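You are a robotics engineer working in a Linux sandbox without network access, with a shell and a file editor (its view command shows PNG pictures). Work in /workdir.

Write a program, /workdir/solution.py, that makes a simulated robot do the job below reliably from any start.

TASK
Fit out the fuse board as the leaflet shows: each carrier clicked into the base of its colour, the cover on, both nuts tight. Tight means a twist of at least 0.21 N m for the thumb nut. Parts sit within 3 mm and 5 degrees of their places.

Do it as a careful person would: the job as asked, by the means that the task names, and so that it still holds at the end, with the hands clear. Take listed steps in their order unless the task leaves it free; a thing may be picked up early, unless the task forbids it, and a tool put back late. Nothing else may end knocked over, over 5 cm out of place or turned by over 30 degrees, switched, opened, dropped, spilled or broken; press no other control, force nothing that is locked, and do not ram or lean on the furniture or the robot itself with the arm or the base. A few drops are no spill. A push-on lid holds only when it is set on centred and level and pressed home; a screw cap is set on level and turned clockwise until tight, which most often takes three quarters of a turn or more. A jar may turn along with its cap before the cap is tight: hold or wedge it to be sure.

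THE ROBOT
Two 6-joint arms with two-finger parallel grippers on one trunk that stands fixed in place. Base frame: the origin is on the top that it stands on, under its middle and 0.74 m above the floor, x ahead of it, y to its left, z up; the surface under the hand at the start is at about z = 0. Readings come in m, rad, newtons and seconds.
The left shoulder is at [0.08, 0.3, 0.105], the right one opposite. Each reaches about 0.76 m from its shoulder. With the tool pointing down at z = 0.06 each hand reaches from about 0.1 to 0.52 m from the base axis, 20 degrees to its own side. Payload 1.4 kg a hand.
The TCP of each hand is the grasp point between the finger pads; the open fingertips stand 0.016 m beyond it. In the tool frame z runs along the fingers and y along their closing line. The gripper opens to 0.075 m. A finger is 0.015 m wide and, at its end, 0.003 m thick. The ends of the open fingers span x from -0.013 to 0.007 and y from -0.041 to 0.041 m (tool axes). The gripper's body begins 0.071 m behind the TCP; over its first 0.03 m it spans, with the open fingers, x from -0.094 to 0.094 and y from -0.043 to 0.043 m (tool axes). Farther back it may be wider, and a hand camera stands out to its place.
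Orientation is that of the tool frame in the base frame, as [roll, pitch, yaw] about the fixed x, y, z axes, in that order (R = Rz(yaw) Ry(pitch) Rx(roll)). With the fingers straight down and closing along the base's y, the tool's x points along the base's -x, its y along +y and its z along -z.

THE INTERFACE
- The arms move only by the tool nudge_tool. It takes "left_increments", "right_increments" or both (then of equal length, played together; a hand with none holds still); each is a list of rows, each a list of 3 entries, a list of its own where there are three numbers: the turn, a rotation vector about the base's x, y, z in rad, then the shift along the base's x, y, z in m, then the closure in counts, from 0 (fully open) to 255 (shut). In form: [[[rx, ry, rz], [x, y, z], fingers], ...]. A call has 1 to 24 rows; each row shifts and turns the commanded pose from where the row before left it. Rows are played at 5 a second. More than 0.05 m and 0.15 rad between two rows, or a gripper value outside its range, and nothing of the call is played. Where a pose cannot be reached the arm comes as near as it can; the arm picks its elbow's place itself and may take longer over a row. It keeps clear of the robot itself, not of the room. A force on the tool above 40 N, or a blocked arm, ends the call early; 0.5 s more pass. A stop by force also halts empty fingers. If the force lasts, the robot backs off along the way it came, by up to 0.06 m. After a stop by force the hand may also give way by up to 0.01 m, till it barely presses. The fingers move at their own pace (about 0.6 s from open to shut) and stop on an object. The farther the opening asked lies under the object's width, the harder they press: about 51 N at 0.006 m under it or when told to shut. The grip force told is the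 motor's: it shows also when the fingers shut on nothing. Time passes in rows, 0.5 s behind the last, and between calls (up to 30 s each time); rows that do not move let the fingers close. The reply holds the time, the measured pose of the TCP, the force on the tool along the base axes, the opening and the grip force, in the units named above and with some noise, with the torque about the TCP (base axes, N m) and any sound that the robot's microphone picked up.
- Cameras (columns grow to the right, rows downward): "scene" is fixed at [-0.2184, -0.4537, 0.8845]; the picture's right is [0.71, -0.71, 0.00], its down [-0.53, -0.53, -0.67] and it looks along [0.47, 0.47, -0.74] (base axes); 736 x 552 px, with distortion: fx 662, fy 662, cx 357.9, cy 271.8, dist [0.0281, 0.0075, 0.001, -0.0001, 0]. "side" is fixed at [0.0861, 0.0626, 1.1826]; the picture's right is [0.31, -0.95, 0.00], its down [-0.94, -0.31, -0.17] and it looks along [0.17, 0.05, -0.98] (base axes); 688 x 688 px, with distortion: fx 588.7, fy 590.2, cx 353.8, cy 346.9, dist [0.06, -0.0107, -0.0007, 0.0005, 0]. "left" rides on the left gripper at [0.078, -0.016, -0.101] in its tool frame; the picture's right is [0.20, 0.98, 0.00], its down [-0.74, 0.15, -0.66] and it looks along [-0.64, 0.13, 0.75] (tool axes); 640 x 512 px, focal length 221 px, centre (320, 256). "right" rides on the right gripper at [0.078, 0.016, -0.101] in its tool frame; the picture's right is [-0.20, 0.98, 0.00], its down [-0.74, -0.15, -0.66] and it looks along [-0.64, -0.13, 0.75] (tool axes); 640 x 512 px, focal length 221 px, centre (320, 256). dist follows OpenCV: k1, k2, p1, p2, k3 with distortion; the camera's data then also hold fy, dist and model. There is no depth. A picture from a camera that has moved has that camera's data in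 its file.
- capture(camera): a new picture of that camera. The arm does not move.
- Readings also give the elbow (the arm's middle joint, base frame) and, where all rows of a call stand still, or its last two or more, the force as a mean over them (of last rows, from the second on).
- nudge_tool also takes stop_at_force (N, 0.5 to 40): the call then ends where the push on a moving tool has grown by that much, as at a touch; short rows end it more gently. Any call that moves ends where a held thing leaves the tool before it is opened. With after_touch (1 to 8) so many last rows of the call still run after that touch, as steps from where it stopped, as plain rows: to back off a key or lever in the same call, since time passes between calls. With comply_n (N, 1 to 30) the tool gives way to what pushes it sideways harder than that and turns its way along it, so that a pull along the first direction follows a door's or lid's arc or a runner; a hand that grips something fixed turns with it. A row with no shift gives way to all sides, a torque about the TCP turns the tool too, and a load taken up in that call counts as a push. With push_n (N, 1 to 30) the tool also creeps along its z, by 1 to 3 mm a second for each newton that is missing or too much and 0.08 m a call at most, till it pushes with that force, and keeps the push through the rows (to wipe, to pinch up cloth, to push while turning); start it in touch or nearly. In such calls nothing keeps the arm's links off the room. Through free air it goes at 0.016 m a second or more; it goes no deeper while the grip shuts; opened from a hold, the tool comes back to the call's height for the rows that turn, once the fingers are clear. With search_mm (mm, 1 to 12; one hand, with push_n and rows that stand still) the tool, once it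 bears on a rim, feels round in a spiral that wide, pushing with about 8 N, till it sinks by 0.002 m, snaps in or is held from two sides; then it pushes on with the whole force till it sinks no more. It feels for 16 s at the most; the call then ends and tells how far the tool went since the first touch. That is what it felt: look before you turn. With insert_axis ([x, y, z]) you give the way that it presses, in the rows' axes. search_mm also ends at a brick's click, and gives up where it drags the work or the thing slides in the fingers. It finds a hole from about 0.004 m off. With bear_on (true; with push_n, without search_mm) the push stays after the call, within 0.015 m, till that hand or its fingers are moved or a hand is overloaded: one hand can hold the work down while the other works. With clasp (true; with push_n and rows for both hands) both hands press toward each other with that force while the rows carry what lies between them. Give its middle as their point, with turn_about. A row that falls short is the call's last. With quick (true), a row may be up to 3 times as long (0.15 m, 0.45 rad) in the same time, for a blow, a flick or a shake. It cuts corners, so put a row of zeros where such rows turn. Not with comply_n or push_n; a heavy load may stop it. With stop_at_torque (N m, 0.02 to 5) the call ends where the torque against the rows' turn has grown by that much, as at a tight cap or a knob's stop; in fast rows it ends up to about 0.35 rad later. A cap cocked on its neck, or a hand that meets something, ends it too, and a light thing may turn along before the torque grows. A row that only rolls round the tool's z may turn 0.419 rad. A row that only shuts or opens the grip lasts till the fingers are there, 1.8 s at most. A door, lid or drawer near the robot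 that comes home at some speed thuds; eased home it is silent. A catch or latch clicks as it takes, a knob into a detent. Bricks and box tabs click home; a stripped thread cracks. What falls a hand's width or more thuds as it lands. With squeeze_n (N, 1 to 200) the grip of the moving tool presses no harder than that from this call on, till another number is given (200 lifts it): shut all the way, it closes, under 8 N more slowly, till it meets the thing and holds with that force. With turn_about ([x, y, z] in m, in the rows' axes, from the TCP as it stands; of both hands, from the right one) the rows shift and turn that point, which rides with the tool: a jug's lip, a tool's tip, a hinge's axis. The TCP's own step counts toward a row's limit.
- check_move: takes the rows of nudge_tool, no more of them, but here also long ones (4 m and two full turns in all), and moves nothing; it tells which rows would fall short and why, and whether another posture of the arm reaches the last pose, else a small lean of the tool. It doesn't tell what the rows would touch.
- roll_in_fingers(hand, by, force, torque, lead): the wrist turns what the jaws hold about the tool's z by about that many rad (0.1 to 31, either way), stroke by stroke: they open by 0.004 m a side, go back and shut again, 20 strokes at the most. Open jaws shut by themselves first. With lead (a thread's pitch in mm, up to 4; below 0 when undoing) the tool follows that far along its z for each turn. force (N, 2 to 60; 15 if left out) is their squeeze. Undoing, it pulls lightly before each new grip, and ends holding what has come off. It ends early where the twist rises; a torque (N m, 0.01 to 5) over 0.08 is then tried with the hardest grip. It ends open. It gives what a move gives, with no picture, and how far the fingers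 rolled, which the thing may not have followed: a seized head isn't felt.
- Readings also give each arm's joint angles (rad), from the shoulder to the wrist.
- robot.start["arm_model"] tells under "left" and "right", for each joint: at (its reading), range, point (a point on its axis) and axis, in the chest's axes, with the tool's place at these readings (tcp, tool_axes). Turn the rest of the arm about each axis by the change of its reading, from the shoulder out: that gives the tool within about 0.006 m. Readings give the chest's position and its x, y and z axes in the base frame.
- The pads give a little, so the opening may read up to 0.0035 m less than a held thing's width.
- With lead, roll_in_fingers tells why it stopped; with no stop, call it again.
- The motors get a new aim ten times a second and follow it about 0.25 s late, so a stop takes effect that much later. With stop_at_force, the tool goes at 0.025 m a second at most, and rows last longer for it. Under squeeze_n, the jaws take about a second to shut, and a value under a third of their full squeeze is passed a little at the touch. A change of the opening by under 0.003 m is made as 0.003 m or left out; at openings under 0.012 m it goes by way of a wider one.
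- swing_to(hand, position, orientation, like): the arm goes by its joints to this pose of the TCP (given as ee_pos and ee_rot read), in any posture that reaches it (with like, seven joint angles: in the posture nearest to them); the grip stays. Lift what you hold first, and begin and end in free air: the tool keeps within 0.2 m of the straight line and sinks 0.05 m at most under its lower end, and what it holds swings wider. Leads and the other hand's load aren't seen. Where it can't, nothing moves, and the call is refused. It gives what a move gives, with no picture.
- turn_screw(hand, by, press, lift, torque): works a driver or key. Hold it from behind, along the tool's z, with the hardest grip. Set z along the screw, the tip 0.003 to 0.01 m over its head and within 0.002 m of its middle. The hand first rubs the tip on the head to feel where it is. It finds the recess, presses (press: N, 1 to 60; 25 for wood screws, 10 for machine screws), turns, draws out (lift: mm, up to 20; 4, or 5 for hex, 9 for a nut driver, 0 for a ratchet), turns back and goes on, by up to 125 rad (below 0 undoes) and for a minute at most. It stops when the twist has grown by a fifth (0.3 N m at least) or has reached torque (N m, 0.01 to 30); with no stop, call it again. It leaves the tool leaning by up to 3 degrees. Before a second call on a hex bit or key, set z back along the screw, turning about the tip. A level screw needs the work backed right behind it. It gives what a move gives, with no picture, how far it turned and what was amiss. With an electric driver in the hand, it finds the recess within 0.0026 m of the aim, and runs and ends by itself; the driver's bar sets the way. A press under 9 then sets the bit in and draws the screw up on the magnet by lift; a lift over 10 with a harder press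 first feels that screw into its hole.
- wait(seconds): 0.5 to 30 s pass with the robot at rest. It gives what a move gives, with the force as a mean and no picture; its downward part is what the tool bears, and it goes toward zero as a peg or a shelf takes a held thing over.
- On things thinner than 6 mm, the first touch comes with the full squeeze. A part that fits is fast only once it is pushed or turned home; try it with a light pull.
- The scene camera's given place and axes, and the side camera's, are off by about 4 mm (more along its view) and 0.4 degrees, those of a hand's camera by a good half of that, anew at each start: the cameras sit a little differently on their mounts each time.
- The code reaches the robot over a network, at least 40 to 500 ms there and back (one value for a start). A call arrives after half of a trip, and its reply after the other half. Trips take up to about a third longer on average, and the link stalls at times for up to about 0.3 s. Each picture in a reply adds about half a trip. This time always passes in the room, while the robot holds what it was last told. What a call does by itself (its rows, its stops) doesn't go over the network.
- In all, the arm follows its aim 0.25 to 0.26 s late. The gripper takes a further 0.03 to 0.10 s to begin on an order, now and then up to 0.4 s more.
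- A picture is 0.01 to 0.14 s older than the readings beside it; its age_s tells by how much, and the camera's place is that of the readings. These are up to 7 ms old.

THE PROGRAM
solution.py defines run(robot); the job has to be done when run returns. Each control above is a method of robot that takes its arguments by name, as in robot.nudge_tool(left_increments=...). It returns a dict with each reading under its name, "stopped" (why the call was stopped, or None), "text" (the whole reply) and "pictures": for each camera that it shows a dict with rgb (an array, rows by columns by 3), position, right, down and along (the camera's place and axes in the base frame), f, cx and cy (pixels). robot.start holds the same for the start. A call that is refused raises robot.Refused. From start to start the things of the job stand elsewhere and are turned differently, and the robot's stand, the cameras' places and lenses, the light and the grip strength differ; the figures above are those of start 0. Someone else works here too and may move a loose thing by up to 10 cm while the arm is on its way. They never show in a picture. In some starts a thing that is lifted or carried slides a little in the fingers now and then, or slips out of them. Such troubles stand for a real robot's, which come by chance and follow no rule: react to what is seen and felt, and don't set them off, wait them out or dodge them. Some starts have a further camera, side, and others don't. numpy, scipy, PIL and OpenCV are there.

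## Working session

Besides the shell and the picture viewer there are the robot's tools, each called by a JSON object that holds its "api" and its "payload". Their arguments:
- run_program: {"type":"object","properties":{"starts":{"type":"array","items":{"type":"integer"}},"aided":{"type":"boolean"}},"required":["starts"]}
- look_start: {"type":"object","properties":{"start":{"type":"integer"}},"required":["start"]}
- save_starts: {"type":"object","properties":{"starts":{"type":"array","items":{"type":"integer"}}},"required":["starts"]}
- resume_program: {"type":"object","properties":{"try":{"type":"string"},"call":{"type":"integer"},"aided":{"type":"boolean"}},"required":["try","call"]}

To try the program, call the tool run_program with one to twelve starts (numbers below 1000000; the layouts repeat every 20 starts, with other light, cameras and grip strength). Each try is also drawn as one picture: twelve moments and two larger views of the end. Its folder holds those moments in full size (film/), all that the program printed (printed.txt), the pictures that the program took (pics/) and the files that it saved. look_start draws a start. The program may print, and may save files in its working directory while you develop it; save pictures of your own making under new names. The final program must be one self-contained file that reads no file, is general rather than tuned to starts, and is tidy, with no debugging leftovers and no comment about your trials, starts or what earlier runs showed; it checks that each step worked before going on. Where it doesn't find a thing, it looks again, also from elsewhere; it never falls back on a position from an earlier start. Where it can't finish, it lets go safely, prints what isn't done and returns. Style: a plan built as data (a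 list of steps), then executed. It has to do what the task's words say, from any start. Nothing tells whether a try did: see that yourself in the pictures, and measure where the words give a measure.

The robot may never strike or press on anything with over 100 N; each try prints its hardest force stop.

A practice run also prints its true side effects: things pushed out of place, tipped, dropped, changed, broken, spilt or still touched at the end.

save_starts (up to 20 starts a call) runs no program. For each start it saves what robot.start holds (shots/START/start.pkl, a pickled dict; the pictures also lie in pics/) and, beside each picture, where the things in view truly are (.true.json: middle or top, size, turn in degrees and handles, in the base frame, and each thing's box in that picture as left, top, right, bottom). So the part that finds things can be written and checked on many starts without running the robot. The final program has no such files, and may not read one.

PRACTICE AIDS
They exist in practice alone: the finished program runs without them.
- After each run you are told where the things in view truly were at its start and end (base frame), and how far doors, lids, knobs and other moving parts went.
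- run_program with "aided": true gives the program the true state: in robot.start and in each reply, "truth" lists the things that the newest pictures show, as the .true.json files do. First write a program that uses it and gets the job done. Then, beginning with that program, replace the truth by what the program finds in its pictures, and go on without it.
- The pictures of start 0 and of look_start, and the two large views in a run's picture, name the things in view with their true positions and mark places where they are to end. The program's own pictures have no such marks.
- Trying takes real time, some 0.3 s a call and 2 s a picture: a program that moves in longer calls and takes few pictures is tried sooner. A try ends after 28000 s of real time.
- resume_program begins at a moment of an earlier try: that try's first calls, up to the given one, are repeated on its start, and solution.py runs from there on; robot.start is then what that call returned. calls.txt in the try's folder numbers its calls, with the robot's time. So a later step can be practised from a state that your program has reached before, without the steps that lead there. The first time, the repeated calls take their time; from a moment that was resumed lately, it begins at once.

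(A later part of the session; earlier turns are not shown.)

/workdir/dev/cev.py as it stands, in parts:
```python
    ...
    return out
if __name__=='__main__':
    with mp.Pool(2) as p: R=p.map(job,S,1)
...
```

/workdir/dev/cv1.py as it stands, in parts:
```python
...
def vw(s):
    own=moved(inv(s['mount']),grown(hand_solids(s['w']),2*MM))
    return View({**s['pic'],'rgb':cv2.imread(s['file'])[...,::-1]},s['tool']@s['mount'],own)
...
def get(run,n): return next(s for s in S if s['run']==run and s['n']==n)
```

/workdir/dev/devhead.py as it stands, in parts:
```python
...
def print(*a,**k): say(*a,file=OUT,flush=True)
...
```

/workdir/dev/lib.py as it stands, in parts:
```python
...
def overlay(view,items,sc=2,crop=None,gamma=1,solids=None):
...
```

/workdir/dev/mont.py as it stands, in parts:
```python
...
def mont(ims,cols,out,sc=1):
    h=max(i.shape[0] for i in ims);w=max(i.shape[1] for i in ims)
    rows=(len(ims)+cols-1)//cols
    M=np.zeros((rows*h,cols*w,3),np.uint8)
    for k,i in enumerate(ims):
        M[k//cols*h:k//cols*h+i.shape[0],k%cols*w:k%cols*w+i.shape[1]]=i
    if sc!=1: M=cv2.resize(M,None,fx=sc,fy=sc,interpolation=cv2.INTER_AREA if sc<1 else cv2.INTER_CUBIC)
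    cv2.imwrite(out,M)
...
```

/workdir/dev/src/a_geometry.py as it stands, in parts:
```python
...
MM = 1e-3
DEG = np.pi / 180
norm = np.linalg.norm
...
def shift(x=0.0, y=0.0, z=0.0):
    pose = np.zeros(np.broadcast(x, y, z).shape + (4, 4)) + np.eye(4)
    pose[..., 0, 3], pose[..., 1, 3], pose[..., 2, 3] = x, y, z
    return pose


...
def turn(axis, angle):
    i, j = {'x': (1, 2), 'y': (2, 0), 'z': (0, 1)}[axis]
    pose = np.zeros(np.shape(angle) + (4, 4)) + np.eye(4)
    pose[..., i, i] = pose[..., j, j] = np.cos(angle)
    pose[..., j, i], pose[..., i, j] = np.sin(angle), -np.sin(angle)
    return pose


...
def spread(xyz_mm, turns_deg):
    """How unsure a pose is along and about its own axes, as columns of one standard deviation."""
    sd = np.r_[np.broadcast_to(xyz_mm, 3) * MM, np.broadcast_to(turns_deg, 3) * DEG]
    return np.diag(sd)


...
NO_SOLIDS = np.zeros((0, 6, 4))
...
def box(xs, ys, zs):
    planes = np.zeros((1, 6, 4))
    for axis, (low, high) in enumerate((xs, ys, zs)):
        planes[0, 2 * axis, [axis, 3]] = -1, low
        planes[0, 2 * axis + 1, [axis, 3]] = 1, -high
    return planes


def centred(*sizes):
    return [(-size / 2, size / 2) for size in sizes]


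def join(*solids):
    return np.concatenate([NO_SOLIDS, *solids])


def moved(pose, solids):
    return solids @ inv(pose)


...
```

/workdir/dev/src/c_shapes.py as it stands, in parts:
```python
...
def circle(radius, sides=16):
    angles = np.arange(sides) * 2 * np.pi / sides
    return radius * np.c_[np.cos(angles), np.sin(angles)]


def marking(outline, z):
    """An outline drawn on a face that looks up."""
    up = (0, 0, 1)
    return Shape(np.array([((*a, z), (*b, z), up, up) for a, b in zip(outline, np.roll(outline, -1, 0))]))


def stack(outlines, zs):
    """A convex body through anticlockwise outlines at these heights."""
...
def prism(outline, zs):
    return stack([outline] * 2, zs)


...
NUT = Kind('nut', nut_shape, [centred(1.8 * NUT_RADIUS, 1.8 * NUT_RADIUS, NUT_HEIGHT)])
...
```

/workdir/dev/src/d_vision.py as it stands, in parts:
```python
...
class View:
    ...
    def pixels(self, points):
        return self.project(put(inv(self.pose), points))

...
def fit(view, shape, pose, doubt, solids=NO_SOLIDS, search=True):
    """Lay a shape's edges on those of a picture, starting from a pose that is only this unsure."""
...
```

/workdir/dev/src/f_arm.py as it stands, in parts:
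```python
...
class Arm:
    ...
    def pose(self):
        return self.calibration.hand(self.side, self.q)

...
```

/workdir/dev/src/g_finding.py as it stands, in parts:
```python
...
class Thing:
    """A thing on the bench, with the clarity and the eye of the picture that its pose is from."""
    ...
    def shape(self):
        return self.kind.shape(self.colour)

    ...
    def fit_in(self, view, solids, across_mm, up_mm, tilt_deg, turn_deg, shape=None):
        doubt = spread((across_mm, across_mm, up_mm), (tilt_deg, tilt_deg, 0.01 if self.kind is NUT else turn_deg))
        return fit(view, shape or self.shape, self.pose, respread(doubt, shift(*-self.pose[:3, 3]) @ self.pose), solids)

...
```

```bash
cd /workdir/dev && cat devhead.py spy.py s2.py build.sh; echo ------; cat ds.py nd.py nv.py; echo -----; cat tr.py off.py
```

```text
import pickle, time, builtins
say=builtins.print; OUT=open('out.txt','w')
def print(*a,**k): say(*a,file=OUT,flush=True)
def tw(v): return np.r_[v[:3]*1e3,np.degrees(v[3:])].round(2)
np.set_printoptions(precision=4,suppress=True,linewidth=200)
class Logged:
    def __init__(s,robot):
        s.r=robot; s.start=robot.start; s.Refused=robot.Refused; s.log=[('start',{},s.slim(robot.start))]; s.last=robot.start; s.start0=s.log[0][2]; s.n=0; s.truth=robot.start.get('truth')
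    def slim(s,r): return {**r,'pictures':{c:{k:v for k,v in p.items() if k!='rgb'} for c,p in r.get('pictures',{}).items()}}
    def __getattr__(s,name):
        def call(**k):
            try: r=getattr(s.r,name)(**k)
            except s.Refused as e:
                s.log.append((name,k,{'refused':str(e)})); print('   REFUSED',name,str(e)[:200]); raise
            s.n+=1; s.log.append((name,k,s.slim(r)))
            if 'truth' in r: s.truth=r['truth']
            if 't' in r: s.last=r
            extra=[l for l in r['text'].split('\n') if l and not l.startswith(('stops so far','left_','right_','chest','t:','left joints','right joints'))] if name!='capture' else []
            if extra: print('   [%d %.0fs]'%(s.n,s.last['t']),' | '.join(extra)[:330])
            return r
        return call
    def save(s): pickle.dump(s.log,open('log.pkl','wb'))
def part_pose(t):
    c=np.array(t['centre']); T=shift(*c)@turn('z',t['yaw']*DEG)
    if t['name']=='fuse base': return T@turn('z',90*DEG)
    if t['name']=='fuse carrier':
        if t['tilt']<20: return T@shift(z=.007)@turn('z',90*DEG)
        return T@turn('y',t['tilt']*DEG)@shift(z=.0068)@turn('z',90*DEG)
    return T

import traceback, base64
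KINDS={k.name:k for k in (BASE,CARRIER,BODY,NUT,COVER,HOLDER)}
def checkpoint(W,rb,tag):
    C=W.calibration
    st=dict(tag=tag,start=rb.start0,n=rb.n,cal=(C.board_guess,C.state,C.covariance,C.posture),
      things=[{**vars(t),'kind':t.kind.name,'taken_for':t.taken_for and t.taken_for.name} for t in W.things],
      arms=[{**{k:v for k,v in vars(a).items() if k not in('robot','calibration','reply')},'load':a.load and W.things.index(a.load),'held_by':a.load and GRIPS[a.load.kind].index(a.held_by)} for a in W.arms])
    pickle.dump(st,open('ck_%d.pkl'%rb.n,'wb')); print('== %s t=%.0f call %d cpu %.0f'%(tag,rb.last['t'],rb.n,time.process_time()),flush=True)
def restore(rb):
    st=pickle.loads(base64.b64decode(CK)); now=rb.start; rb.start0=st['start']; rb.n=st['n']
    rb.start={**st['start'],'pictures':{c:{**p,'rgb':np.zeros((512,640,3),np.uint8)} for c,p in st['start']['pictures'].items()}}
    W=World(rb); C=W.calibration; C.board_guess,C.state,C.covariance,C.posture=st['cal']; W.unseen=NO_SOLIDS
    W.things=[Thing(**{**t,'kind':KINDS[t['kind']],'taken_for':KINDS.get(t['taken_for'])}) for t in st['things']]
    for a,d in zip(W.arms,st['arms']):
        vars(a).update(d); a.reply=now if 'left_width' in now else rb.wait(seconds=.5)
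        if d['load'] is not None: a.load=W.things[d['load']]; a.held_by=GRIPS[a.load.kind][d['held_by']]
    return W,st['tag']

import traceback
def spy(cls,name,fmt):
    f=getattr(cls,name)
    def g(s,*a,**k):
        r=f(s,*a,**k); print(' ',name[:4],fmt(s,r,*a),flush=True); return r
    setattr(cls,name,g)
def truth_near(W,thing):
    T=RB.truth['things'] if isinstance(RB.truth,dict) else RB.truth
    if not T: return ''
    t=min(T,key=lambda t:norm(np.array(t['centre'])-thing.pose[:3,3])); return '%s %s y%s t%s'%(t['name'][-5:],t['centre'],t['yaw'],t['tilt'])
def dsc(p): return '%s%s%d:%.2f'%(p.arm.name[0],'s' if p.grip.final else 'e' if p.grip.width>.04 else 'x',round(p.grip.pitch/DEG),p.ease) if p.arm else 'NONE'
_conv=convincing; LAST=[None]
def convincing(f,k,**o): LAST[0]=f; ALL.append(f); return _conv(f,k,**o)
ALL=[]
fq=lambda:'s%.2f c%.2f n%d'%(LAST[0].support,LAST[0].colour,LAST[0].count)
cap=lambda:'%d#%d'%(RB.n,sum(l[0]=='capture' for l in RB.log))
spy(Planner,'pick',lambda s,r:'%s %s %s'%(s.thing,s.thing.pose[:3,3].round(3),dsc(r)))
spy(Scout,'locate',lambda s,r,v,t,*a:'%s bf%d %s %s %s'%(cap(),v.board_found,fq(),t.pose[:3,3].round(4),truth_near(s.world,t)))
spy(Scout,'measure_hold',lambda s,r,a,v:'%s bf%d %s hold %s w%.1f rel %s %s'%(cap(),v.board_found,'/'.join('%.0f'%(100*f.support) for f in ALL[-3:]),tw(untwist(a.hold@a.held_by.tool)),a.opening*1e3,(put(inv(s.world.board),a.load.pose[:3,3])*1e3).round(1),truth_near(s.world,a.load)))
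spy(Fitter,'offset',lambda s,r,*a:'%.1f %.1f %.1f'%(r[0]*1e3,r[1]*1e3,r[2]/DEG))

_rec=Hands.recover
def rec(s): print(''.join(l for l in traceback.format_exc().splitlines(True) if 'File' in l).replace('  File "solution.py", ','').replace('\n',' <')); _rec(s)
Hands.recover=rec

STEPS=range(12,15); Job.ATTEMPTS=5
_fetch=Hands.fetch
def fetch(s,st):
    if not any(a.load for a in s.world.arms): checkpoint(s.world,RB,st.name)
    arm=_fetch(s,st); checkpoint(s.world,RB,st.name); return arm
Hands.fetch=fetch
_ws=Fitter.widest_stroke
def ws(s,n,st):
    checkpoint(s.world,RB,st.name); r=_ws(s,n,st); print('  stroke',r[0].name,'pitch %.0f sweep %.0f'%(np.arccos(-r[1][2,2])/DEG,r[2]/DEG)); return r
Fitter.widest_stroke=ws
_fo=Arm.follow
def fo(a,path,*b,**o):
    h0=heading(a.pose@DOWN); r=_fo(a,path,*b,**o)
    if 'stop_at_torque' in o and (not r or o['stop_at_torque']>.16): print('  twist',o['stop_at_torque'],r,'turned %.0f'%(((heading(a.pose@DOWN)-h0)/DEG+180)%360-180),'F',a.reply[a.name+'_contact_force'],'T',a.reply[a.name+'_ft_torque'],a.reply[a.name+'_gripper_force'])
    return r
Arm.follow=fo
def run(robot):
    global RB
    RB=rb=Logged(robot)
    try:
        W,tag=restore(rb) if CK else (World(rb),None)
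        J=Job(W); todo=[PLAN[i] for i in STEPS]
        if not CK: J.attempt('!!look',J.look_over); print('board',W.board[:2,3],heading(W.board)/DEG,rb.last['t'],[str(t) for t in W.things])
        else: todo=todo[[st.name for st in todo].index(tag):]
        failed=[]
        for st in todo:
            if any(f.colour==st.colour and (st.kind is not NUT or f.place[1,3]==st.place[1,3]) or f.kind is COVER for f in failed) or not J.attempt('!!'+st.name,J.fit,st): failed.append(st)
        todo=failed
        J.attempt('!!back',J.stand_back)
        say('left',[st.name for st in todo]); print('END',[st.name for st in todo],'cpu',time.process_time())
    except Exception as e: print(traceback.format_exc()); say(repr(e))
    finally: rb.save()
#!/bin/sh
# usage: [CK=run/ck_N.pkl] build.sh [extra dev files]
cd /workdir/dev; cat src/*.py "$@" > /workdir/solution.py
if [ $# -gt 0 ]; then if [ -n "$CK" ]; then echo "CK='$(base64 -w0 ../runs/$CK)'"; else echo "CK=None"; fi >> /workdir/solution.py; fi
python -m py_compile /workdir/solution.py && wc -l /workdir/solution.py
------
# ds.py: data set of close pictures of a kind of thing: ds('035','nut')
exec(open('off.py').read())
import re
def ds(prefix,word,near=.26):
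    S=[]
    for run in sorted(glob.glob(f'../runs/{prefix}*')):
        run=run.split('/')[-1]; log=[l for l in pickle.load(open(f'../runs/{run}/log.pkl','rb')) if 'refused' not in l[2]]; fs=pics(run)
        cks=sorted(int(f.split('_')[-1][:-4]) for f in glob.glob(f'../runs/{run}/ck_*')); n=0; Ws={}
        for i,l in enumerate(log):
            if 'left_ee_pos' in l[2]: r=l[2]
            if l[0]!='capture': continue
            n+=1
            if i<=cks[0]: continue
            c=max(c for c in cks if c<i)
            if c not in Ws: Ws={c:ck_world(f'{run}/ck_{c}.pkl')}; tag=pickle.load(open(f'../runs/{run}/ck_{c}.pkl','rb'))['tag']
            if word not in tag: continue
            W=Ws[c]; h=l[1]['camera']; a=W.arms[h=='right']
            for b in W.arms: b.reply=r; b.q=joints_for(b.side,read_pose(r,b.name))
            T=l[2].get('truth'); T=T['things'] if isinstance(T,dict) else T; t=[x for x in T if word in x['name']]
            if not t: continue
            t=min(t,key=lambda x:norm(x['centre']-a.pose[:3,3]))
            if norm(t['centre']-a.pose[:3,3])>.11: continue
            S.append(dict(run=run[-3:],n=n,h=h,file=fs[n-1],pic=l[2]['pictures'][h],tool=a.pose,mount=a.mount,w=a.opening,force=r[h+'_gripper_force'],t=t,board=W.board,q=a.q,tag=tag))
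    return S
if sys.argv[0]=='ds.py':
    S=ds(sys.argv[1],sys.argv[2]); pickle.dump(S,open(sys.argv[2]+'.pkl','wb')); print(len(S),S[0]['t'])
exec(open('ds.py').read())
import multiprocessing as mp
cv2.setNumThreads(1)
src=open('cv1.py').read().split('\n',2)[2]; exec(src)
S=ds('035','nut')
for s in ds('034','nut'):
    r='034_start'+s['run']; h=s['h']; st=pickle.load(open(f'../runs/{r}/log.pkl','rb'))[0][2] if 'last' not in dir() or last!=r else st; last=r
    f=fit(View({**st['pictures'][h],'rgb':cv2.imread(f'../runs/{r}/pics/000_{h}.png')[...,::-1]},s['mount']),fingers_shape(st[h+'_width']),np.eye(4),spread(2.3,.25))
    S.append({**s,'tool':s['tool']@f.pose,'mount':inv(f.pose)@s['mount']})
def job(s):
    v=vw(s); B=board_of(int(s['run'])%20); cov=moved(B@PLAN[12].place,COVER.solids)
    f=fit(v,BOARD,B,respread(spread(5,.8),inv(s['tool'])@B),join(cov,moved(B,bench_solids())))
    if f.support>.7 and f.count>150: return {**s,'tool':B@inv(f.pose)@s['tool'],'bf':1}
    return {**s,'bf':0}
with mp.Pool(2) as p: S=p.map(job,S,1)
pickle.dump(S,open('nut.pkl','wb')); print(len(S),sum(s['bf'] for s in S),sum(s['bf'] and s['force']<3 for s in S))
exec(open('cv1.py').read()); S=pickle.load(open('nut.pkl','rb'))
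-----
# tr.py run: troubles per start
import sys,glob,re,collections
for f in sorted(glob.glob(f'../runs/{sys.argv[1]}*/out.txt')):
    L=open(f).read().split('\n'); out=[]
    for i,l in enumerate(L):
        if l.startswith('!!'):
            w=re.findall(r'in (\w+)',L[i+1])[2:]; k=l[2:].replace('the ','')[:70]+' <'+'.'.join(x for x in w[-3:] if x not in('g','fo'))+'>'
            if out and out[-1][1]==k: out[-1][2]+=1
            else: out.append([i+1,k,1])
    print('##',f.split('/')[2],[l for l in L if l.startswith('END')][0][-30:] if any(l.startswith('END') for l in L) else 'no end')
    for i,k,n in out[:int(sys.argv[2]) if len(sys.argv)>2 else 9]: print('  ',i,k,'x%d'%n if n>1 else '')
# offline world from a checkpoint
exec(open('t_p.py').read())
KINDS={k.name:k for k in (BASE,CARRIER,BODY,NUT,COVER,HOLDER)}
def ck_world(path,n=0):
    st=pickle.load(open('../runs/'+path,'rb')); F=Fake(n); W=World(F); C=W.calibration; C.board_guess,C.state,C.covariance,C.posture=st['cal']; W.unseen=NO_SOLIDS
    W.things=[Thing(**{**t,'kind':KINDS[t['kind']],'taken_for':KINDS.get(t['taken_for'])}) for t in st['things']]
    for a,d in zip(W.arms,st['arms']):
        vars(a).update(d)
        if d['load'] is not None: a.load=W.things[d['load']]; a.held_by=GRIPS[a.load.kind][d['held_by']]
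    return W
def setw(a,w): a.reply={**a.reply,a.name+'_width':w}
def pics(run): return sorted(glob.glob(f'../runs/{run}/pics/*.png'),key=lambda f:int(f.split('/')[-1].split('_')[0]))[-sum(l[0]=='capture' for l in pickle.load(open(f'../runs/{run}/log.pkl','rb'))):]
def run_view(W,run,n):
    "view number n (1-based) of a run, posed by W's calibration"
    log=pickle.load(open(f'../runs/{run}/log.pkl','rb')); k=[i for i,l in enumerate(log) if l[0]=='capture'][n-1]; h=log[k][1]['camera']
    r=[l[2] for l in log[:k] if 'left_ee_pos' in l[2]][-1]; a=W.arms[h=='right']
    for b in W.arms: b.reply=r; b.q=joints_for(b.side,read_pose(r,b.name))
    p={**log[k][2]['pictures'][h],'rgb':cv2.imread(pics(run)[n-1])[...,::-1]}
    return a,a.view_from(a.pose,a.opening,p)
```

```bash
cd /workdir/dev && cat cv1.py; echo ----; cat t_p.py; echo ----; cat lib.py; cat pv.py; cat src/a_geometry.py
```

```text
exec(open('lib.py').read())
S=pickle.load(open('cv.pkl','rb'))
def vw(s):
    own=moved(inv(s['mount']),grown(hand_solids(s['w']),2*MM))
    return View({**s['pic'],'rgb':cv2.imread(s['file'])[...,::-1]},s['tool']@s['mount'],own)
def tp(s): c=s['t']['centre']; return shift(c[0],c[1],c[2]-.032)@turn('z',s['t']['yaw']*DEG)
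def get(run,n): return next(s for s in S if s['run']==run and s['n']==n)
----
exec(open('lib.py').read())
exec(open('data.py').read()); exec(open('fake.py').read())
def truth_world(n):
    W=World(Fake(n)); W.calibration.board_guess=board_of(n)
    for a in W.arms: a.q=a.parked
    T=TR.truth(n); cols=json.load(open('cols.json'))[str(n)]
    for t,c in zip(T,cols):
        k={'base':BASE,'carrier':CARRIER,'nut':NUT,'cover':COVER,'holder':HOLDER}[t['name'].split()[-1]]
        P=part_pose(t) if k in(BASE,CARRIER,NUT) else shift(*t['centre'][:2])@turn('z',t['yaw']*DEG)
        W.things.append(Thing(k,{NUT:'brass',COVER:'cream',HOLDER:'dark'}.get(k,c),P,1.,np.ones(3)))
    W.unseen=NO_SOLIDS
    return W
import json
def dsc(p): return '%s%s%d:%.2f'%(p.arm.name[0],'s' if p.grip.final else 'e' if p.grip.width>.04 else 'x',round(p.grip.pitch/DEG),p.ease) if p.arm else 'NONE'
if sys.argv[0]=='t_p.py':
  for n in map(int,sys.argv[1:]):
    W=truth_world(n); out=[]; t0=time.time()
    for st in PLAN:
        c=[t for t in W.things if t.loose and t.kind is st.kind and t.colour==st.colour]
        if not c: out.append('??'); continue
        t=c[0]; s=''
        for k in range(3):
            P=Planner(W,t,st); p=P.pick(); s+=dsc(p)
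            if not p.arm: break
            e,ho=P.onward(p.arm,p.grip)
            if e<P.GOOD:
                e2,spot=P.laying(p.arm,p.grip)
                if P.rather(e2,e): t.pose=spot; s+='_'; continue
            if ho:
                G,R=p.arm,ho.taker; G.q=W.calibration.readings_for(G.side,ho.pose@p.grip.tool); t.pose=ho.pose; w0=R.reply; R.reply={**w0,R.name+'_width':ho.opening}; G.reply={**w0,G.name+'_width':p.grip.width}
                q=W.calibration.readings_for(R.side,ho.pose@way_in(ho.grip.tool,ho.grip.up)[-1]); n_=next(('%d/%d'%(i,len(r)) for i,rm in enumerate(W.TRAVEL_ROOMS) for r in [W.route(R,q,W.obstacles(R),rm)] if r),'NOWAY')
                G.q=G.parked; R.reply=G.reply=w0; s+='>%d@%d,%d,%d[%s]'%(round(ho.grip.pitch/DEG),*(ho.pose[:3,3]*100),n_)
            break
        if not p.arm: s+=str(t.pose[:2,3].round(2))
        out.append(s); t.pose=st.places(W)[0]; t.loose=False
    print(n,'%.0fs'%(time.time()-t0),' '.join(out[6:]),flush=True)
----
import glob,pickle,time,sys,os
for _f in sorted(glob.glob('/workdir/dev/src/*.py')): exec(compile(open(_f).read(),_f,'exec'))
from mont import mont
import truth as TR
np.set_printoptions(precision=4,suppress=True,linewidth=170)
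def read_pose(r,h):
    T=shift(*r[h+'_ee_pos']); T[:3,:3]=Rotation.from_euler('xyz',r[h+'_ee_rot']).as_matrix(); return T
def tw(v): return np.r_[v[:3]*1e3,np.degrees(v[3:])].round(2)
def overlay(view,items,sc=2,crop=None,gamma=1,solids=None):
    im=cv2.resize((255*(np.clip(view.rgb[...,::-1],0,255)/255)**gamma).astype(np.uint8),None,fx=sc,fy=sc,interpolation=cv2.INTER_CUBIC)
    for shape,pose,col in items:
        t=trace(view,shape,pose,NO_SOLIDS if solids is None else solids,step=3/sc*1.5)
        for p in t.pixels: cv2.circle(im,tuple(np.round(((p+.5)*sc-.5)*16).astype(int)),10,col,-1,cv2.LINE_AA,4)
    if crop is not None:
        c,r=crop; c=np.clip(np.round(np.array(c)*sc).astype(int),0,None); r=(np.broadcast_to(r,2)*sc).astype(int); im=np.pad(im,((r[1],r[1]),(r[0],r[0]),(0,0)))[c[1]:c[1]+2*r[1],c[0]:c[0]+2*r[0]]
    return im
# pv.py run first last [cols] [crop]: montage of captured pictures by capture number
import sys,glob,cv2
from mont import mont
import pickle; run=glob.glob(f'../runs/{sys.argv[1]}*')[0]; fs=sorted(glob.glob(f'{run}/pics/*.png'),key=lambda f:int(f.split('/')[-1].split('_')[0]))[-sum(l[0]=='capture' for l in pickle.load(open(f'{run}/log.pkl','rb'))):]
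ns=[int(a) for a in sys.argv[2].split(',')]; x0,x1,y0,y1=[int(a) for a in sys.argv[5].split(',')] if len(sys.argv)>5 else (0,640,0,512)
mont([cv2.imread(fs[n-1])[y0:y1,x0:x1] for n in ns],int(sys.argv[3]),'o.png',float(sys.argv[4]))
"""Fit out the fuse board: six bases, six carriers, the cover and two thumb nuts.

Poses are 4 x 4 matrices in the robot's base frame, in metres and radians. Most helpers take
whole arrays of poses or joint angles as well.
"""
import contextlib
import functools
import itertools
from dataclasses import dataclass, field, replace

import cv2
import numpy as np
from scipy.sparse.csgraph import dijkstra
from scipy.spatial.transform import Rotation

MM = 1e-3
DEG = np.pi / 180
norm = np.linalg.norm


# ---------------------------------------------------------------------------- poses

def shift(x=0.0, y=0.0, z=0.0):
    pose = np.zeros(np.broadcast(x, y, z).shape + (4, 4)) + np.eye(4)
    pose[..., 0, 3], pose[..., 1, 3], pose[..., 2, 3] = x, y, z
    return pose


def along(vector):
    return shift(*np.moveaxis(vector, -1, 0))


def turn(axis, angle):
    i, j = {'x': (1, 2), 'y': (2, 0), 'z': (0, 1)}[axis]
    pose = np.zeros(np.shape(angle) + (4, 4)) + np.eye(4)
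    pose[..., i, i] = pose[..., j, j] = np.cos(angle)
    pose[..., j, i], pose[..., i, j] = np.sin(angle), -np.sin(angle)
    return pose


def twist(v):
    """The pose for a shift v[:3] and a rotation vector v[3:]."""
    v = np.asarray(v, float)
    pose = along(v[..., :3])
    pose[..., :3, :3] = Rotation.from_rotvec(v[..., 3:].reshape(-1, 3)).as_matrix().reshape(v.shape[:-1] + (3, 3))
    return pose


def untwist(pose):
    return np.concatenate([pose[..., :3, 3], Rotation.from_matrix(pose[..., :3, :3]).as_rotvec()], -1)


def inv(pose):
    return np.linalg.inv(pose)


def put(pose, points):
    """Points of a thing's own frame, in the frame that its pose is given in."""
    points = np.asarray(points, float)
    turned = points @ np.swapaxes(pose[..., :3, :3], -1, -2)
    return turned + (pose[..., None, :3, 3] if points.ndim > 1 else pose[..., :3, 3])


def line(a, b, count):
    """So many poses on the straight way from a to b; the last one is b."""
    return a @ twist(np.arange(1, count + 1)[:, None] / count * untwist(inv(a) @ b))


def gap(a, b):
    """How far two poses lie apart: the distance and the angle."""
    v = untwist(inv(a) @ b)
    return norm(v[..., :3], axis=-1), norm(v[..., 3:], axis=-1)


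def levelled(pose):
    """The nearest pose that has one of its axes upright."""
    up = max(np.r_[pose[:3, :3].T, -pose[:3, :3].T], key=lambda axis: axis[2])
    return along(pose[:3, 3]) @ twist(np.r_[0, 0, 0, np.cross(up, (0, 0, 1))]) @ along(-pose[:3, 3]) @ pose


def ramp(value, off, on):
    """0 at off, 1 at on, and level beyond them."""
    return np.clip((value - off) / (on - off), 0, 1)


def first(offer):
    return offer[0]


def heading(pose):
    return np.arctan2(pose[1, 0], pose[0, 0])


def spread(xyz_mm, turns_deg):
    """How unsure a pose is along and about its own axes, as columns of one standard deviation."""
    sd = np.r_[np.broadcast_to(xyz_mm, 3) * MM, np.broadcast_to(turns_deg, 3) * DEG]
    return np.diag(sd)


def respread(columns, pose):
    """The same doubt, told for a frame that stands at this pose in the first one."""
    turns = columns[3:].T
    shifts = columns[:3].T + np.cross(turns, pose[:3, 3])
    return np.vstack([(shifts @ pose[:3, :3]).T, (turns @ pose[:3, :3]).T])


DOWN = turn('y', np.pi)


def tool_down(yaw=0.0, pitch=0.0):
    """Fingers down; with a pitch above zero they point outward and the camera sinks."""
    return turn('z', yaw) @ turn('y', -pitch) @ DOWN


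# ---------------------------------------------------------------------------- solids
# A solid is six planes (outward normal, offset); a set of solids is an array of them.

NO_SOLIDS = np.zeros((0, 6, 4))
NO_BALLS = np.zeros((0, 4))


def box(xs, ys, zs):
    planes = np.zeros((1, 6, 4))
    for axis, (low, high) in enumerate((xs, ys, zs)):
        planes[0, 2 * axis, [axis, 3]] = -1, low
        planes[0, 2 * axis + 1, [axis, 3]] = 1, -high
    return planes


def centred(*sizes):
    return [(-size / 2, size / 2) for size in sizes]


def join(*solids):
    return np.concatenate([NO_SOLIDS, *solids])


def moved(pose, solids):
    return solids @ inv(pose)


def grown(solids, by):
    return solids - np.array([0, 0, 0, by])


def distances(points, solids):
    """The distance of each point from the nearest solid, a little short near corners."""
    if not len(solids):
        return np.full(points.shape[:-1], np.inf)
    planes = np.swapaxes(solids, 0, 1).reshape(-1, 4)
    beyond = points @ planes[:, :3].T + planes[:, 3]
    return beyond.reshape(points.shape[:-1] + (6, -1)).max(-2).min(-1)


def clearance(balls, solids):
    """How near a set of balls (x, y, z, radius) comes to the solids."""
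    return (distances(balls[..., :3], solids) - balls[..., 3]).min(-1)


def hidden(eye, points, solids):
    """Which of the points a solid hides from the eye."""
    outside = solids[..., :3] @ eye + solids[..., 3]
    rate = np.einsum('spk,nk->nsp', solids[..., :3], points - eye) + 1e-12
    crossing = -outside / rate
    enters = np.where(rate < 0, crossing, 0).max(2, initial=0)
    leaves = np.where(rate > 0, crossing, 1).min(2, initial=1)
    return (enters < leaves).any(1)


def skin(xs, ys, zs, step):
    """Points on the faces of a box, at most a step apart."""
    ticks = [np.linspace(low, high, int(np.ceil((high - low) / step)) + 1) for low, high in (xs, ys, zs)]
    grid = np.stack(np.meshgrid(*ticks, indexing='ij'), -1)
    outer = np.ones(grid.shape[:3], bool)
    outer[1:-1, 1:-1, 1:-1] = False
    return grid[outer]
```

```bash
cd /workdir/dev && cat > nb.py <<'EOF'
exec(open('nv.py').read())
U=[s for s in S if s['bf']]
for s in U:
    v=vw(s); c=np.array(s['t']['centre']); P=shift(*c)
    th=Thing(NUT,'brass',P); B=s['board']
    f=th.fit_in(v,NO_SOLIDS,1.5,1.5,1,1)
    ray=c-v.pose[:3,3]; d=norm(ray); ray/=d; e=f.pose[:3,3]-c
    print(s['run'],s['n'],'held' if s['force']>3 else 'free',c,'t',s['t']['tilt'],'d%.0f el%.0f'%(d*1e3,np.arcsin(-ray[2])/DEG),'s%.2f c%.2f n%d'%(f.support,f.colour,f.count),'along %.1f'%(e@ray*1e3),(e*1e3).round(1))
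EOF
python nb.py
```

```text
209 37 held [0.538 0.178 0.124] t 6 d147 el24 s0.54 c0.18 n57 along -7.8 [-3.2  5.5  4.9]
209 38 held [0.537 0.178 0.114] t 8 d148 el25 s0.47 c0.12 n57 along -5.3 [-1.9  3.6  4. ]
209 47 held [0.289 0.021 0.044] t 0 d144 el44 s0.74 c0.94 n59 along -1.0 [0.3 0.3 1.7]
209 48 free [0.286 0.02  0.008] t 0 d202 el46 s0.66 c0.80 n73 along -3.3 [-1.6  0.9  3.3]
209 50 held [0.285 0.022 0.034] t 1 d141 el32 s0.80 c0.85 n60 along -1.1 [-0.7  1.3  1.6]
209 51 held [0.532 0.184 0.13 ] t 1 d140 el32 s0.72 c0.82 n60 along -1.0 [-0.4  0.6  1.2]
209 52 held [0.534 0.182 0.114] t 1 d140 el32 s0.83 c0.90 n60 along 0.5 [ 0.4  0.2 -0.2]
209 54 free [0.533 0.182 0.102] t 0 d205 el13 s0.47 c0.32 n60 along -0.4 [-0.1  0.9 -2.2]
209 55 free [0.533 0.182 0.102] t 0 d206 el5 s0.72 c0.24 n30 along 0.8 [ 4.9  3.5 -0.5]
209 56 free [0.533 0.182 0.102] t 0 d196 el32 s0.68 c0.67 n71 along -2.7 [-0.5  2.2  1.6]
210 42 free [ 0.28  -0.023  0.008] t 0 d196 el40 s0.72 c0.87 n72 along -1.1 [-0.7  1.5  1.5]
210 43 free [ 0.28  -0.023  0.008] t 0 d157 el34 s0.72 c0.90 n75 along 1.1 [1.2 1.3 0.4]
210 44 held [ 0.279 -0.021  0.033] t 1 d141 el25 s0.90 c0.83 n56 along 1.2 [1.7 1.2 1.4]
211 43 held [0.267 0.025 0.047] t 2 d145 el44 s0.64 c0.91 n58 along -1.1 [-0.5 -0.3  1.4]
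211 44 free [0.264 0.026 0.008] t 0 d199 el41 s0.73 c0.85 n73 along -0.9 [ 0.7 -0.1  1. ]
211 45 free [0.264 0.026 0.008] t 0 d160 el36 s0.76 c0.83 n75 along -2.7 [0.8 1.  2.8]
211 46 held [0.262 0.028 0.034] t 0 d142 el26 s0.81 c0.59 n57 along 2.2 [ 0.9 -2.7 -1.1]
211 47 held [0.534 0.131 0.13 ] t 0 d144 el26 s0.78 c0.06 n54 along 2.1 [ 1.9 -0.8 -0.7]
211 48 held [0.531 0.135 0.117] t 1 d144 el28 s0.80 c0.05 n54 along 1.7 [ 1.4 -1.  -0.4]
211 49 free [0.533 0.132 0.102] t 0 d156 el29 s0.77 c0.71 n80 along -0.9 [-0.4  0.8  0.4]
212 36 free [ 0.338 -0.053  0.008] t 0 d202 el46 s0.66 c0.93 n73 along -2.7 [-1.5 -0.2  2.3]
212 42 free [ 0.301 -0.226  0.008] t 0 d191 el35 s0.70 c0.77 n71 along -0.3 [ 0.2 -2.1  1.1]
212 43 free [ 0.301 -0.226  0.008] t 0 d147 el30 s0.68 c0.87 n85 along 1.3 [ 1.3 -0.3 -0.2]
213 34 free [ 0.308 -0.254  0.008] t 0 d197 el36 s0.73 c0.96 n70 along -0.3 [-0.1 -0.2  0.4]
213 40 free [ 0.218 -0.441  0.008] t 0 d200 el46 s0.62 c1.00 n73 along -0.2 [0.9 0.  1.2]
214 37 held [0.195 0.041 0.041] t 2 d145 el40 s0.75 c1.00 n56 along -1.7 [ 0.1 -1.   1.4]
214 41 held [0.532 0.186 0.128] t 2 d143 el33 s0.79 c0.96 n58 along -0.2 [0.1 0.3 0.2]
214 42 held [0.532 0.182 0.115] t 2 d142 el33 s0.79 c0.98 n58 along 0.5 [ 0.5 -0.  -0.3]
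214 43 free [0.533 0.182 0.102] t 0 d159 el37 s0.73 c0.86 n75 along -2.5 [-0.8  1.6  1.9]
217 45 held [ 0.527 -0.02   0.115] t 1 d141 el20 s0.83 c-0.28 n57 along 2.6 [3.  0.1 0.8]
218 34 free [ 0.414 -0.423  0.008] t 0 d209 el53 s0.68 c0.90 n72 along -2.8 [-9.5  2.6 -3.9]
218 37 held [0.219 0.005 0.04 ] t 2 d147 el43 s0.82 c0.71 n60 along -7.4 [-2.2 -8.   2. ]
218 41 held [0.534 0.131 0.136] t 0 d141 el26 s0.83 c0.32 n58 along 2.3 [ 1.7 -0.8 -1.4]
218 42 held [0.532 0.133 0.115] t 1 d140 el28 s0.78 c0.39 n58 along 2.8 [ 2.5 -1.2 -0.7]
218 50 held [ 0.53  -0.133  0.115] t 1 d137 el32 s0.83 c0.56 n59 along 1.2 [1.7 0.4 0.3]
219 38 free [ 0.374 -0.192  0.008] t 0 d208 el34 s0.80 c0.78 n70 along 1.3 [ 1.3 -1.3 -0.2]
219 39 free [ 0.374 -0.192  0.008] t 0 d156 el29 s0.74 c0.85 n77 along 1.5 [ 1.4 -1.1 -0.4]
219 40 held [ 0.371 -0.193  0.036] t 1 d147 el21 s0.84 c0.52 n54 along 2.1 [ 2.1 -0.8 -0.4]
219 45 free [ 0.199 -0.518  0.008] t 0 d209 el46 s0.65 c0.93 n74 along -5.2 [-2.2 -1.   5.3]
201 191 held [0.273 0.061 0.046] t 2 d138 el42 s0.83 c0.98 n61 along 0.2 [ 1.2 -0.4 -0.1]
201 193 free [0.272 0.06  0.008] t 0 d158 el44 s0.66 c0.88 n74 along -1.7 [1.4 1.4 0.4]
201 194 held [0.272 0.059 0.035] t 2 d138 el35 s0.71 c0.83 n60 along 1.0 [ 0.1 -0.1 -1.7]
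201 204 held [ 0.482 -0.033  0.117] t 1 d137 el25 s0.84 c0.25 n59 along 2.2 [ 1.8  0.4 -1.5]
201 208 free [ 0.483 -0.032  0.102] t 0 d147 el25 s0.67 c0.68 n84 along -1.0 [-0.6 -0.4  0.7]
201 209 free [ 0.483 -0.032  0.096] t 0 d150 el27 s0.69 c0.67 n83 along -2.0 [ 0.4 -1.8  1. ]
202 181 free [0.251 0.    0.008] t 0 d201 el52 s0.65 c0.82 n76 along -2.2 [-0.1  0.7  2.7]
202 183 held [0.251 0.001 0.035] t 2 d142 el37 s0.79 c0.50 n56 along -1.2 [-0.8  0.5  0.7]
203 162 held [ 0.287 -0.035  0.045] t 2 d146 el53 s0.80 c0.93 n57 along -0.6 [0.  0.6 0.9]
203 163 free [ 0.283 -0.035  0.008] t 0 d198 el41 s0.66 c0.86 n72 along -1.6 [1.3 1.5 0.1]
203 164 free [ 0.283 -0.035  0.008] t 0 d153 el36 s0.64 c0.87 n76 along 0.4 [ 0.5 -0.6 -0.3]
203 166 held [0.479 0.034 0.131] t 2 d138 el27 s0.76 c0.03 n58 along 1.8 [ 1.  -1.1 -1.1]
203 167 held [0.48  0.032 0.115] t 1 d139 el27 s0.82 c0.03 n57 along 1.4 [ 1.4 -0.5 -0.3]
203 168 free [0.483 0.032 0.102] t 0 d146 el26 s0.67 c0.56 n79 along -1.0 [-0.4  0.7  0.6]
203 170 free [ 0.186 -0.273  0.008] t 0 d212 el78 s0.63 c0.95 n66 along -0.1 [-0.4  1.9  0.4]
203 171 free [ 0.186 -0.273  0.008] t 0 d169 el52 s0.70 c1.00 n75 along -5.5 [-1.8 -4.4  3.2]
203 172 held [ 0.185 -0.273  0.038] t 0 d139 el56 s0.82 c0.98 n73 along -2.3 [-0.3 -1.5  1.7]
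203 179 free [0.483 0.032 0.102] t 0 d147 el24 s0.71 c0.63 n84 along -2.0 [-1.4  0.4  1.7]
203 181 free [ 0.483 -0.232  0.102] t 0 d156 el40 s0.75 c0.89 n81 along -6.4 [-4.1 -1.   4.9]
204 149 free [ 0.215 -0.096  0.008] t 0 d200 el50 s0.75 c0.94 n74 along -1.4 [0.  0.  1.8]
204 150 free [ 0.215 -0.096  0.008] t 0 d159 el42 s0.71 c0.95 n75 along -1.5 [-1.   0.9  1.2]
204 151 held [ 0.215 -0.095  0.03 ] t 2 d140 el33 s0.72 c0.89 n56 along 0.1 [0.3 0.6 0.5]
204 152 held [0.432 0.181 0.132] t 4 d128 el36 s0.71 c0.75 n58 along 8.8 [ 3.9  0.3 -9.6]
204 158 held [ 0.432 -0.082  0.129] t 1 d145 el36 s0.78 c0.96 n55 along 1.0 [1.5 0.6 0.3]
204 159 held [ 0.433 -0.082  0.115] t 1 d145 el36 s0.76 c1.00 n54 along 0.4 [ 0.4 -0.6 -0. ]
204 160 free [ 0.433 -0.082  0.102] t 0 d169 el45 s0.72 c1.00 n74 along -4.0 [-2.3  0.   3.4]
204 164 free [ 0.433 -0.082  0.102] t 0 d153 el39 s0.76 c1.00 n81 along -2.8 [-2.2 -1.   1.5]
204 165 free [ 0.433 -0.082  0.096] t 0 d157 el40 s0.70 c0.79 n75 along -2.9 [ 0.4 -2.5  1.8]
205 165 held [0.432 0.132 0.126] t 4 d143 el39 s0.77 c0.85 n55 along 0.1 [0.3 0.4 0.3]
205 166 held [0.434 0.134 0.126] t 2 d147 el34 s0.77 c0.97 n56 along -2.7 [-1.9  1.2  2.4]
205 168 held [0.434 0.132 0.122] t 0 d145 el34 s0.81 c0.86 n56 along -1.2 [-0.5  0.3  1.5]
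205 169 free [0.433 0.132 0.102] t 0 d165 el44 s0.73 c0.87 n75 along -5.3 [-2.   0.1  5.5]
205 171 free [ 0.179 -0.229  0.008] t 0 d204 el50 s0.66 c0.95 n76 along -0.9 [ 0.5 -0.6  0.7]
205 172 free [ 0.179 -0.229  0.008] t 0 d161 el42 s0.67 c0.94 n75 along -5.6 [-0.6 -4.8  3. ]
205 173 held [ 0.18  -0.229  0.037] t 1 d147 el37 s0.80 c0.99 n57 along -0.5 [ 0.3 -0.9 -0.4]
205 179 free [ 0.433 -0.132  0.102] t 0 d156 el39 s0.77 c0.81 n78 along -4.9 [-2.7 -1.2  4.1]
205 180 free [ 0.433 -0.132  0.096] t 0 d157 el41 s0.74 c0.77 n76 along -3.8 [ 0.1 -3.   2.4]
```

```bash
cd /workdir/dev && cat > nb2.py <<'EOF'
exec(open('nv.py').read())
ims=[]
for run,n in [('203',181),('205',169),('205',179),('204',160),('219',40),('218',42),('203',171),('205',172),('219',45),('210',43),('212',43),('214',42)]:
    s=get(run,n); v=vw(s); c=np.array(s['t']['centre']); P=shift(*c)
    f=Thing(NUT,'brass',P).fit_in(v,NO_SOLIDS,1.5,1.5,1,1)
    ims.append(overlay(v,[(NUT.shape('brass'),f.pose,(0,0,255))],7,(v.pixels(c),32),.8))
mont(ims,4,'o.png',1)
EOF
python nb2.py
```

```text
(no output)
```

View /workdir/dev/o.png

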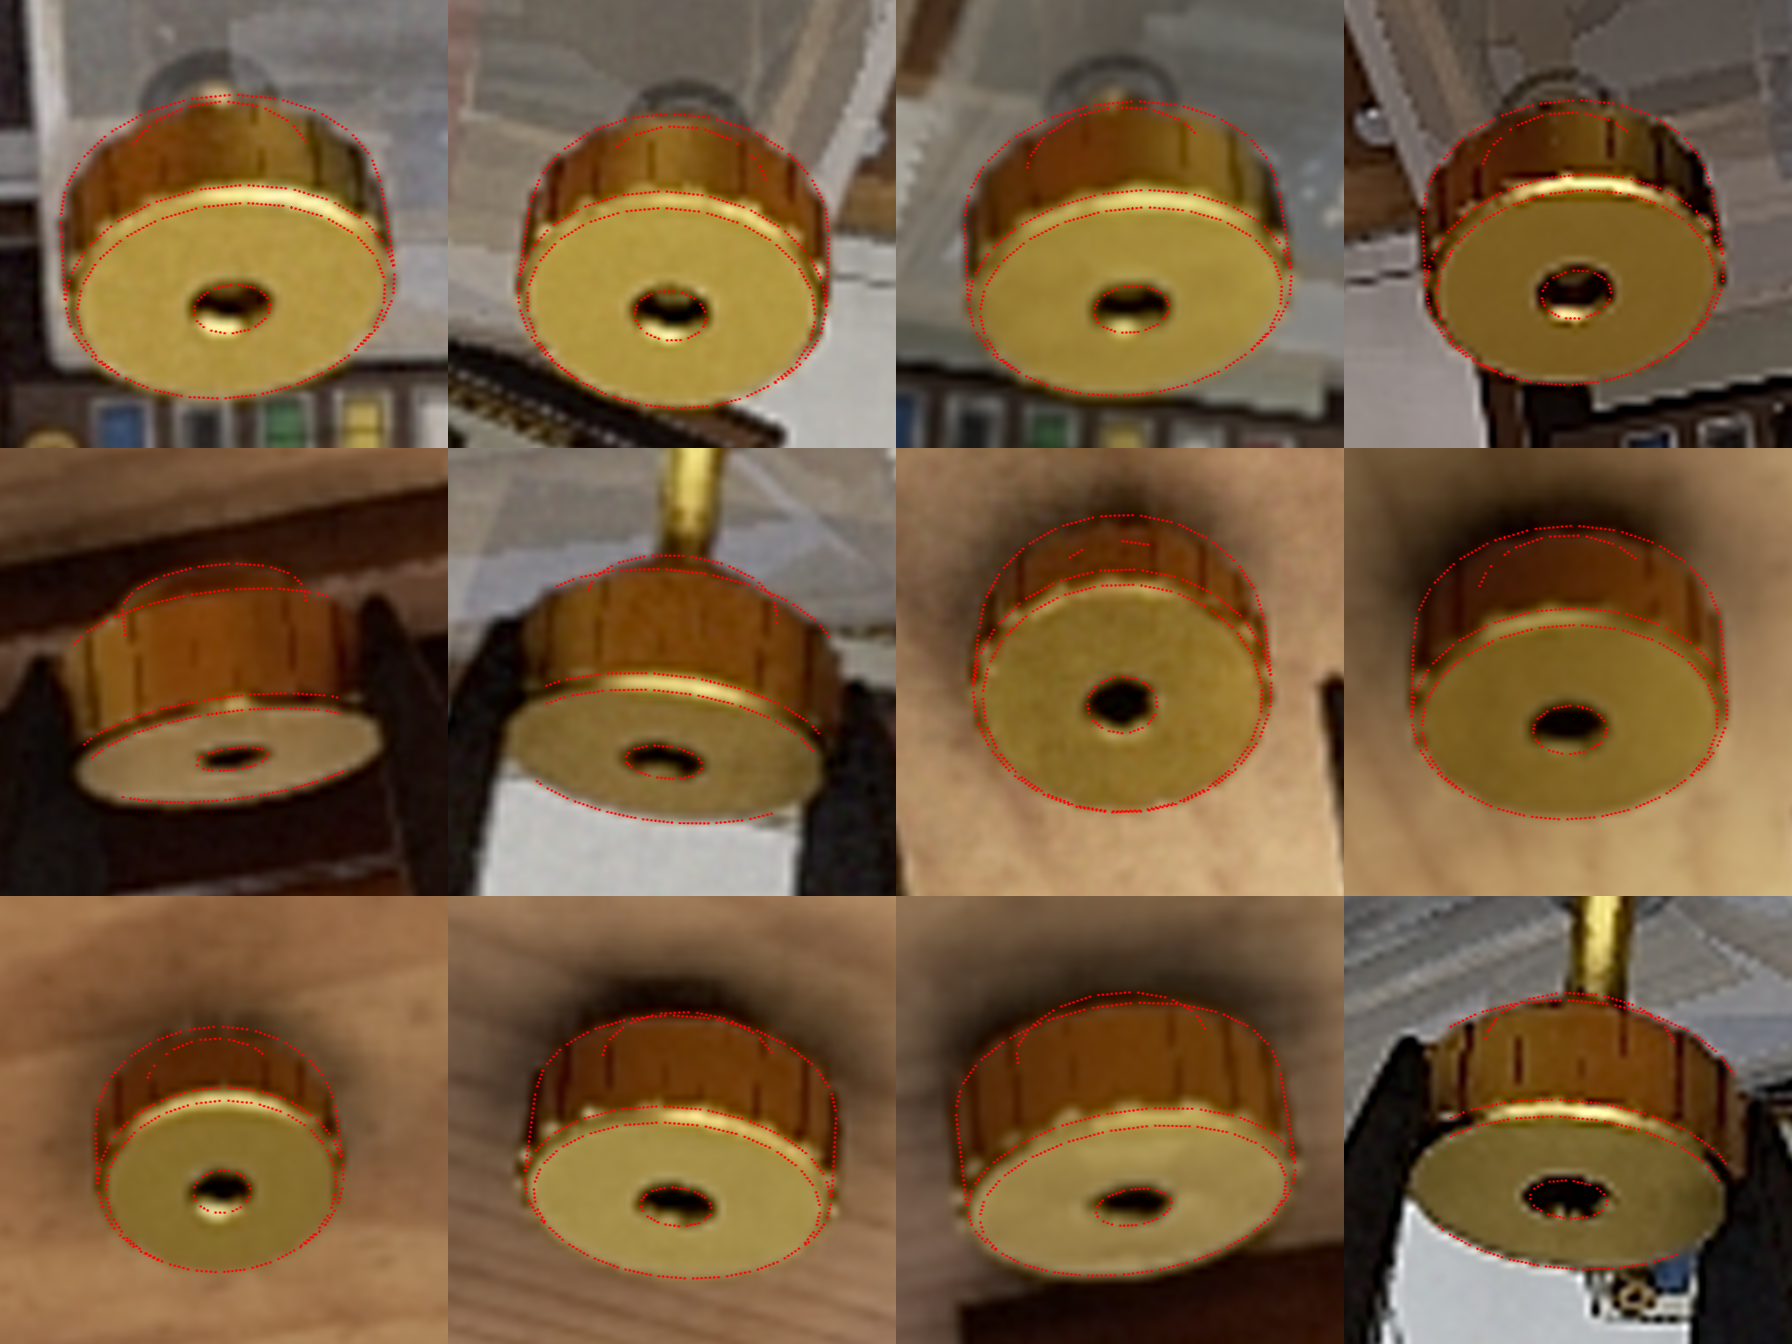

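```bash
cd /workdir/dev && cat > nb3.py <<'EOF'
exec(open('nv.py').read())
import multiprocessing as mp
cv2.setNumThreads(1)
U=[s for s in S if s['bf'] and s['t']['tilt']<3 and not (s['run']=='209' and s['n'] in(54,55)) and not(s['run']=='218' and s['n'] in(34,37))]
V=[vw(s) for s in U]; 
for v in V: v.rgb
def shape(R,bt,bh,zb,bb,rc,rh,top):
    R,bt,bh,zb,bb,rc,rh,top=np.array([R,bt,bh,zb,bb,rc,rh,top])*MM
    k=stack([circle(R-b,24) for b in (bb,0,0,bt)],(zb,zb+max(bb,1e-5),top-bh,top))
    k.solids=join(*[moved(turn('z',a*DEG),box(*centred(2*R*.97,R*.75),(zb,top))) for a in range(0,180,30)])
    if bb<1e-4: k=replace(stack([circle(R-b,24) for b in (0,0,bt)],(zb,top-bh,top)),solids=k.solids)
    return k+prism(circle(rc),(-.008,zb))+marking(circle(rh,10),top)
def ev(p,verbose=False):
    sh=shape(*p); out=[]
    for s,v in zip(U,V):
        c=np.array(s['t']['centre']); P=shift(*c)
        f=fit(v,sh,P,spread(2,(.7,.7,.01)),search=False); f=fit(v,sh,f.pose,spread(3,(.7,.7,.01)),search=False)
        ray=c-v.pose[:3,3]; d=norm(ray); ray/=d; out.append((f.support,(f.pose[:3,3]-c)@ray*1e3,np.arcsin(-ray[2])/DEG,s['force']>3))
    o=np.array(out); h=o[:,3]>0
    if verbose: 
        for m,nm in ((h,'held'),(~h,'free')): print(nm,'sup %.3f along %.2f sd %.2f slope/10deg %.2f'%(o[m,0].mean(),o[m,1].mean(),o[m,1].std(),10*np.polyfit(o[m,2],o[m,1],1)[0]))
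    return o[:,0].mean()-.02*np.sqrt(np.mean(np.minimum(o[:,1]**2,25)))
if __name__=='__main__' and len(sys.argv)>1:
    p=np.array([15,1,1,-2.8,0,9,3.6,8.]); ev(p,1); best=ev(p)
    with mp.Pool(2) as pool:
        for step in (.4,.4,.2,.2,.1):
            for k in range(7):
                c=[p+np.eye(8)[k]*step*m for m in(-2,-1,1,2)]; c=[x for x in c if x[4]>=0 and x[1]>0 and x[2]>0]; r=pool.map(ev,c)
                if max(r)>best: best=max(r); p=c[int(np.argmax(r))]
            print(step,p,best,flush=True); ev(p,1)
EOF
time python nb3.py go
```

```text
held sup 0.805 along 0.48 sd 1.93 slope/10deg -1.64
free sup 0.725 along -2.77 sd 2.78 slope/10deg -0.69
0.4 [15.4  1.   1.  -2.4  0.   8.6  4.4  8. ] 0.7718194670086245
held sup 0.840 along 0.12 sd 1.41 slope/10deg -0.30
free sup 0.780 along -0.53 sd 1.94 slope/10deg 0.47
0.4 [15.4  1.   1.  -2.4  0.   8.6  4.4  8. ] 0.7718194670086245
held sup 0.840 along 0.12 sd 1.41 slope/10deg -0.30
free sup 0.780 along -0.53 sd 1.94 slope/10deg 0.47
0.2 [15.4  1.   0.8 -2.4  0.2  8.4  4.2  8. ] 0.783135844314323
held sup 0.854 along -0.91 sd 1.73 slope/10deg -0.18
free sup 0.792 along -0.94 sd 1.72 slope/10deg 0.45
0.2 [15.4  1.   0.8 -2.4  0.2  8.4  4.2  8. ] 0.783135844314323
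held sup 0.854 along -0.91 sd 1.73 slope/10deg -0.18
free sup 0.792 along -0.94 sd 1.72 slope/10deg 0.45
0.1 [15.5  1.2  0.7 -2.4  0.3  8.4  4.2  8. ] 0.7912262077331214
held sup 0.856 along -0.78 sd 1.71 slope/10deg -0.07
free sup 0.795 along -0.69 sd 1.37 slope/10deg 0.01
real	1m34.736s
user	2m37.651s
sys	0m0.676s
```

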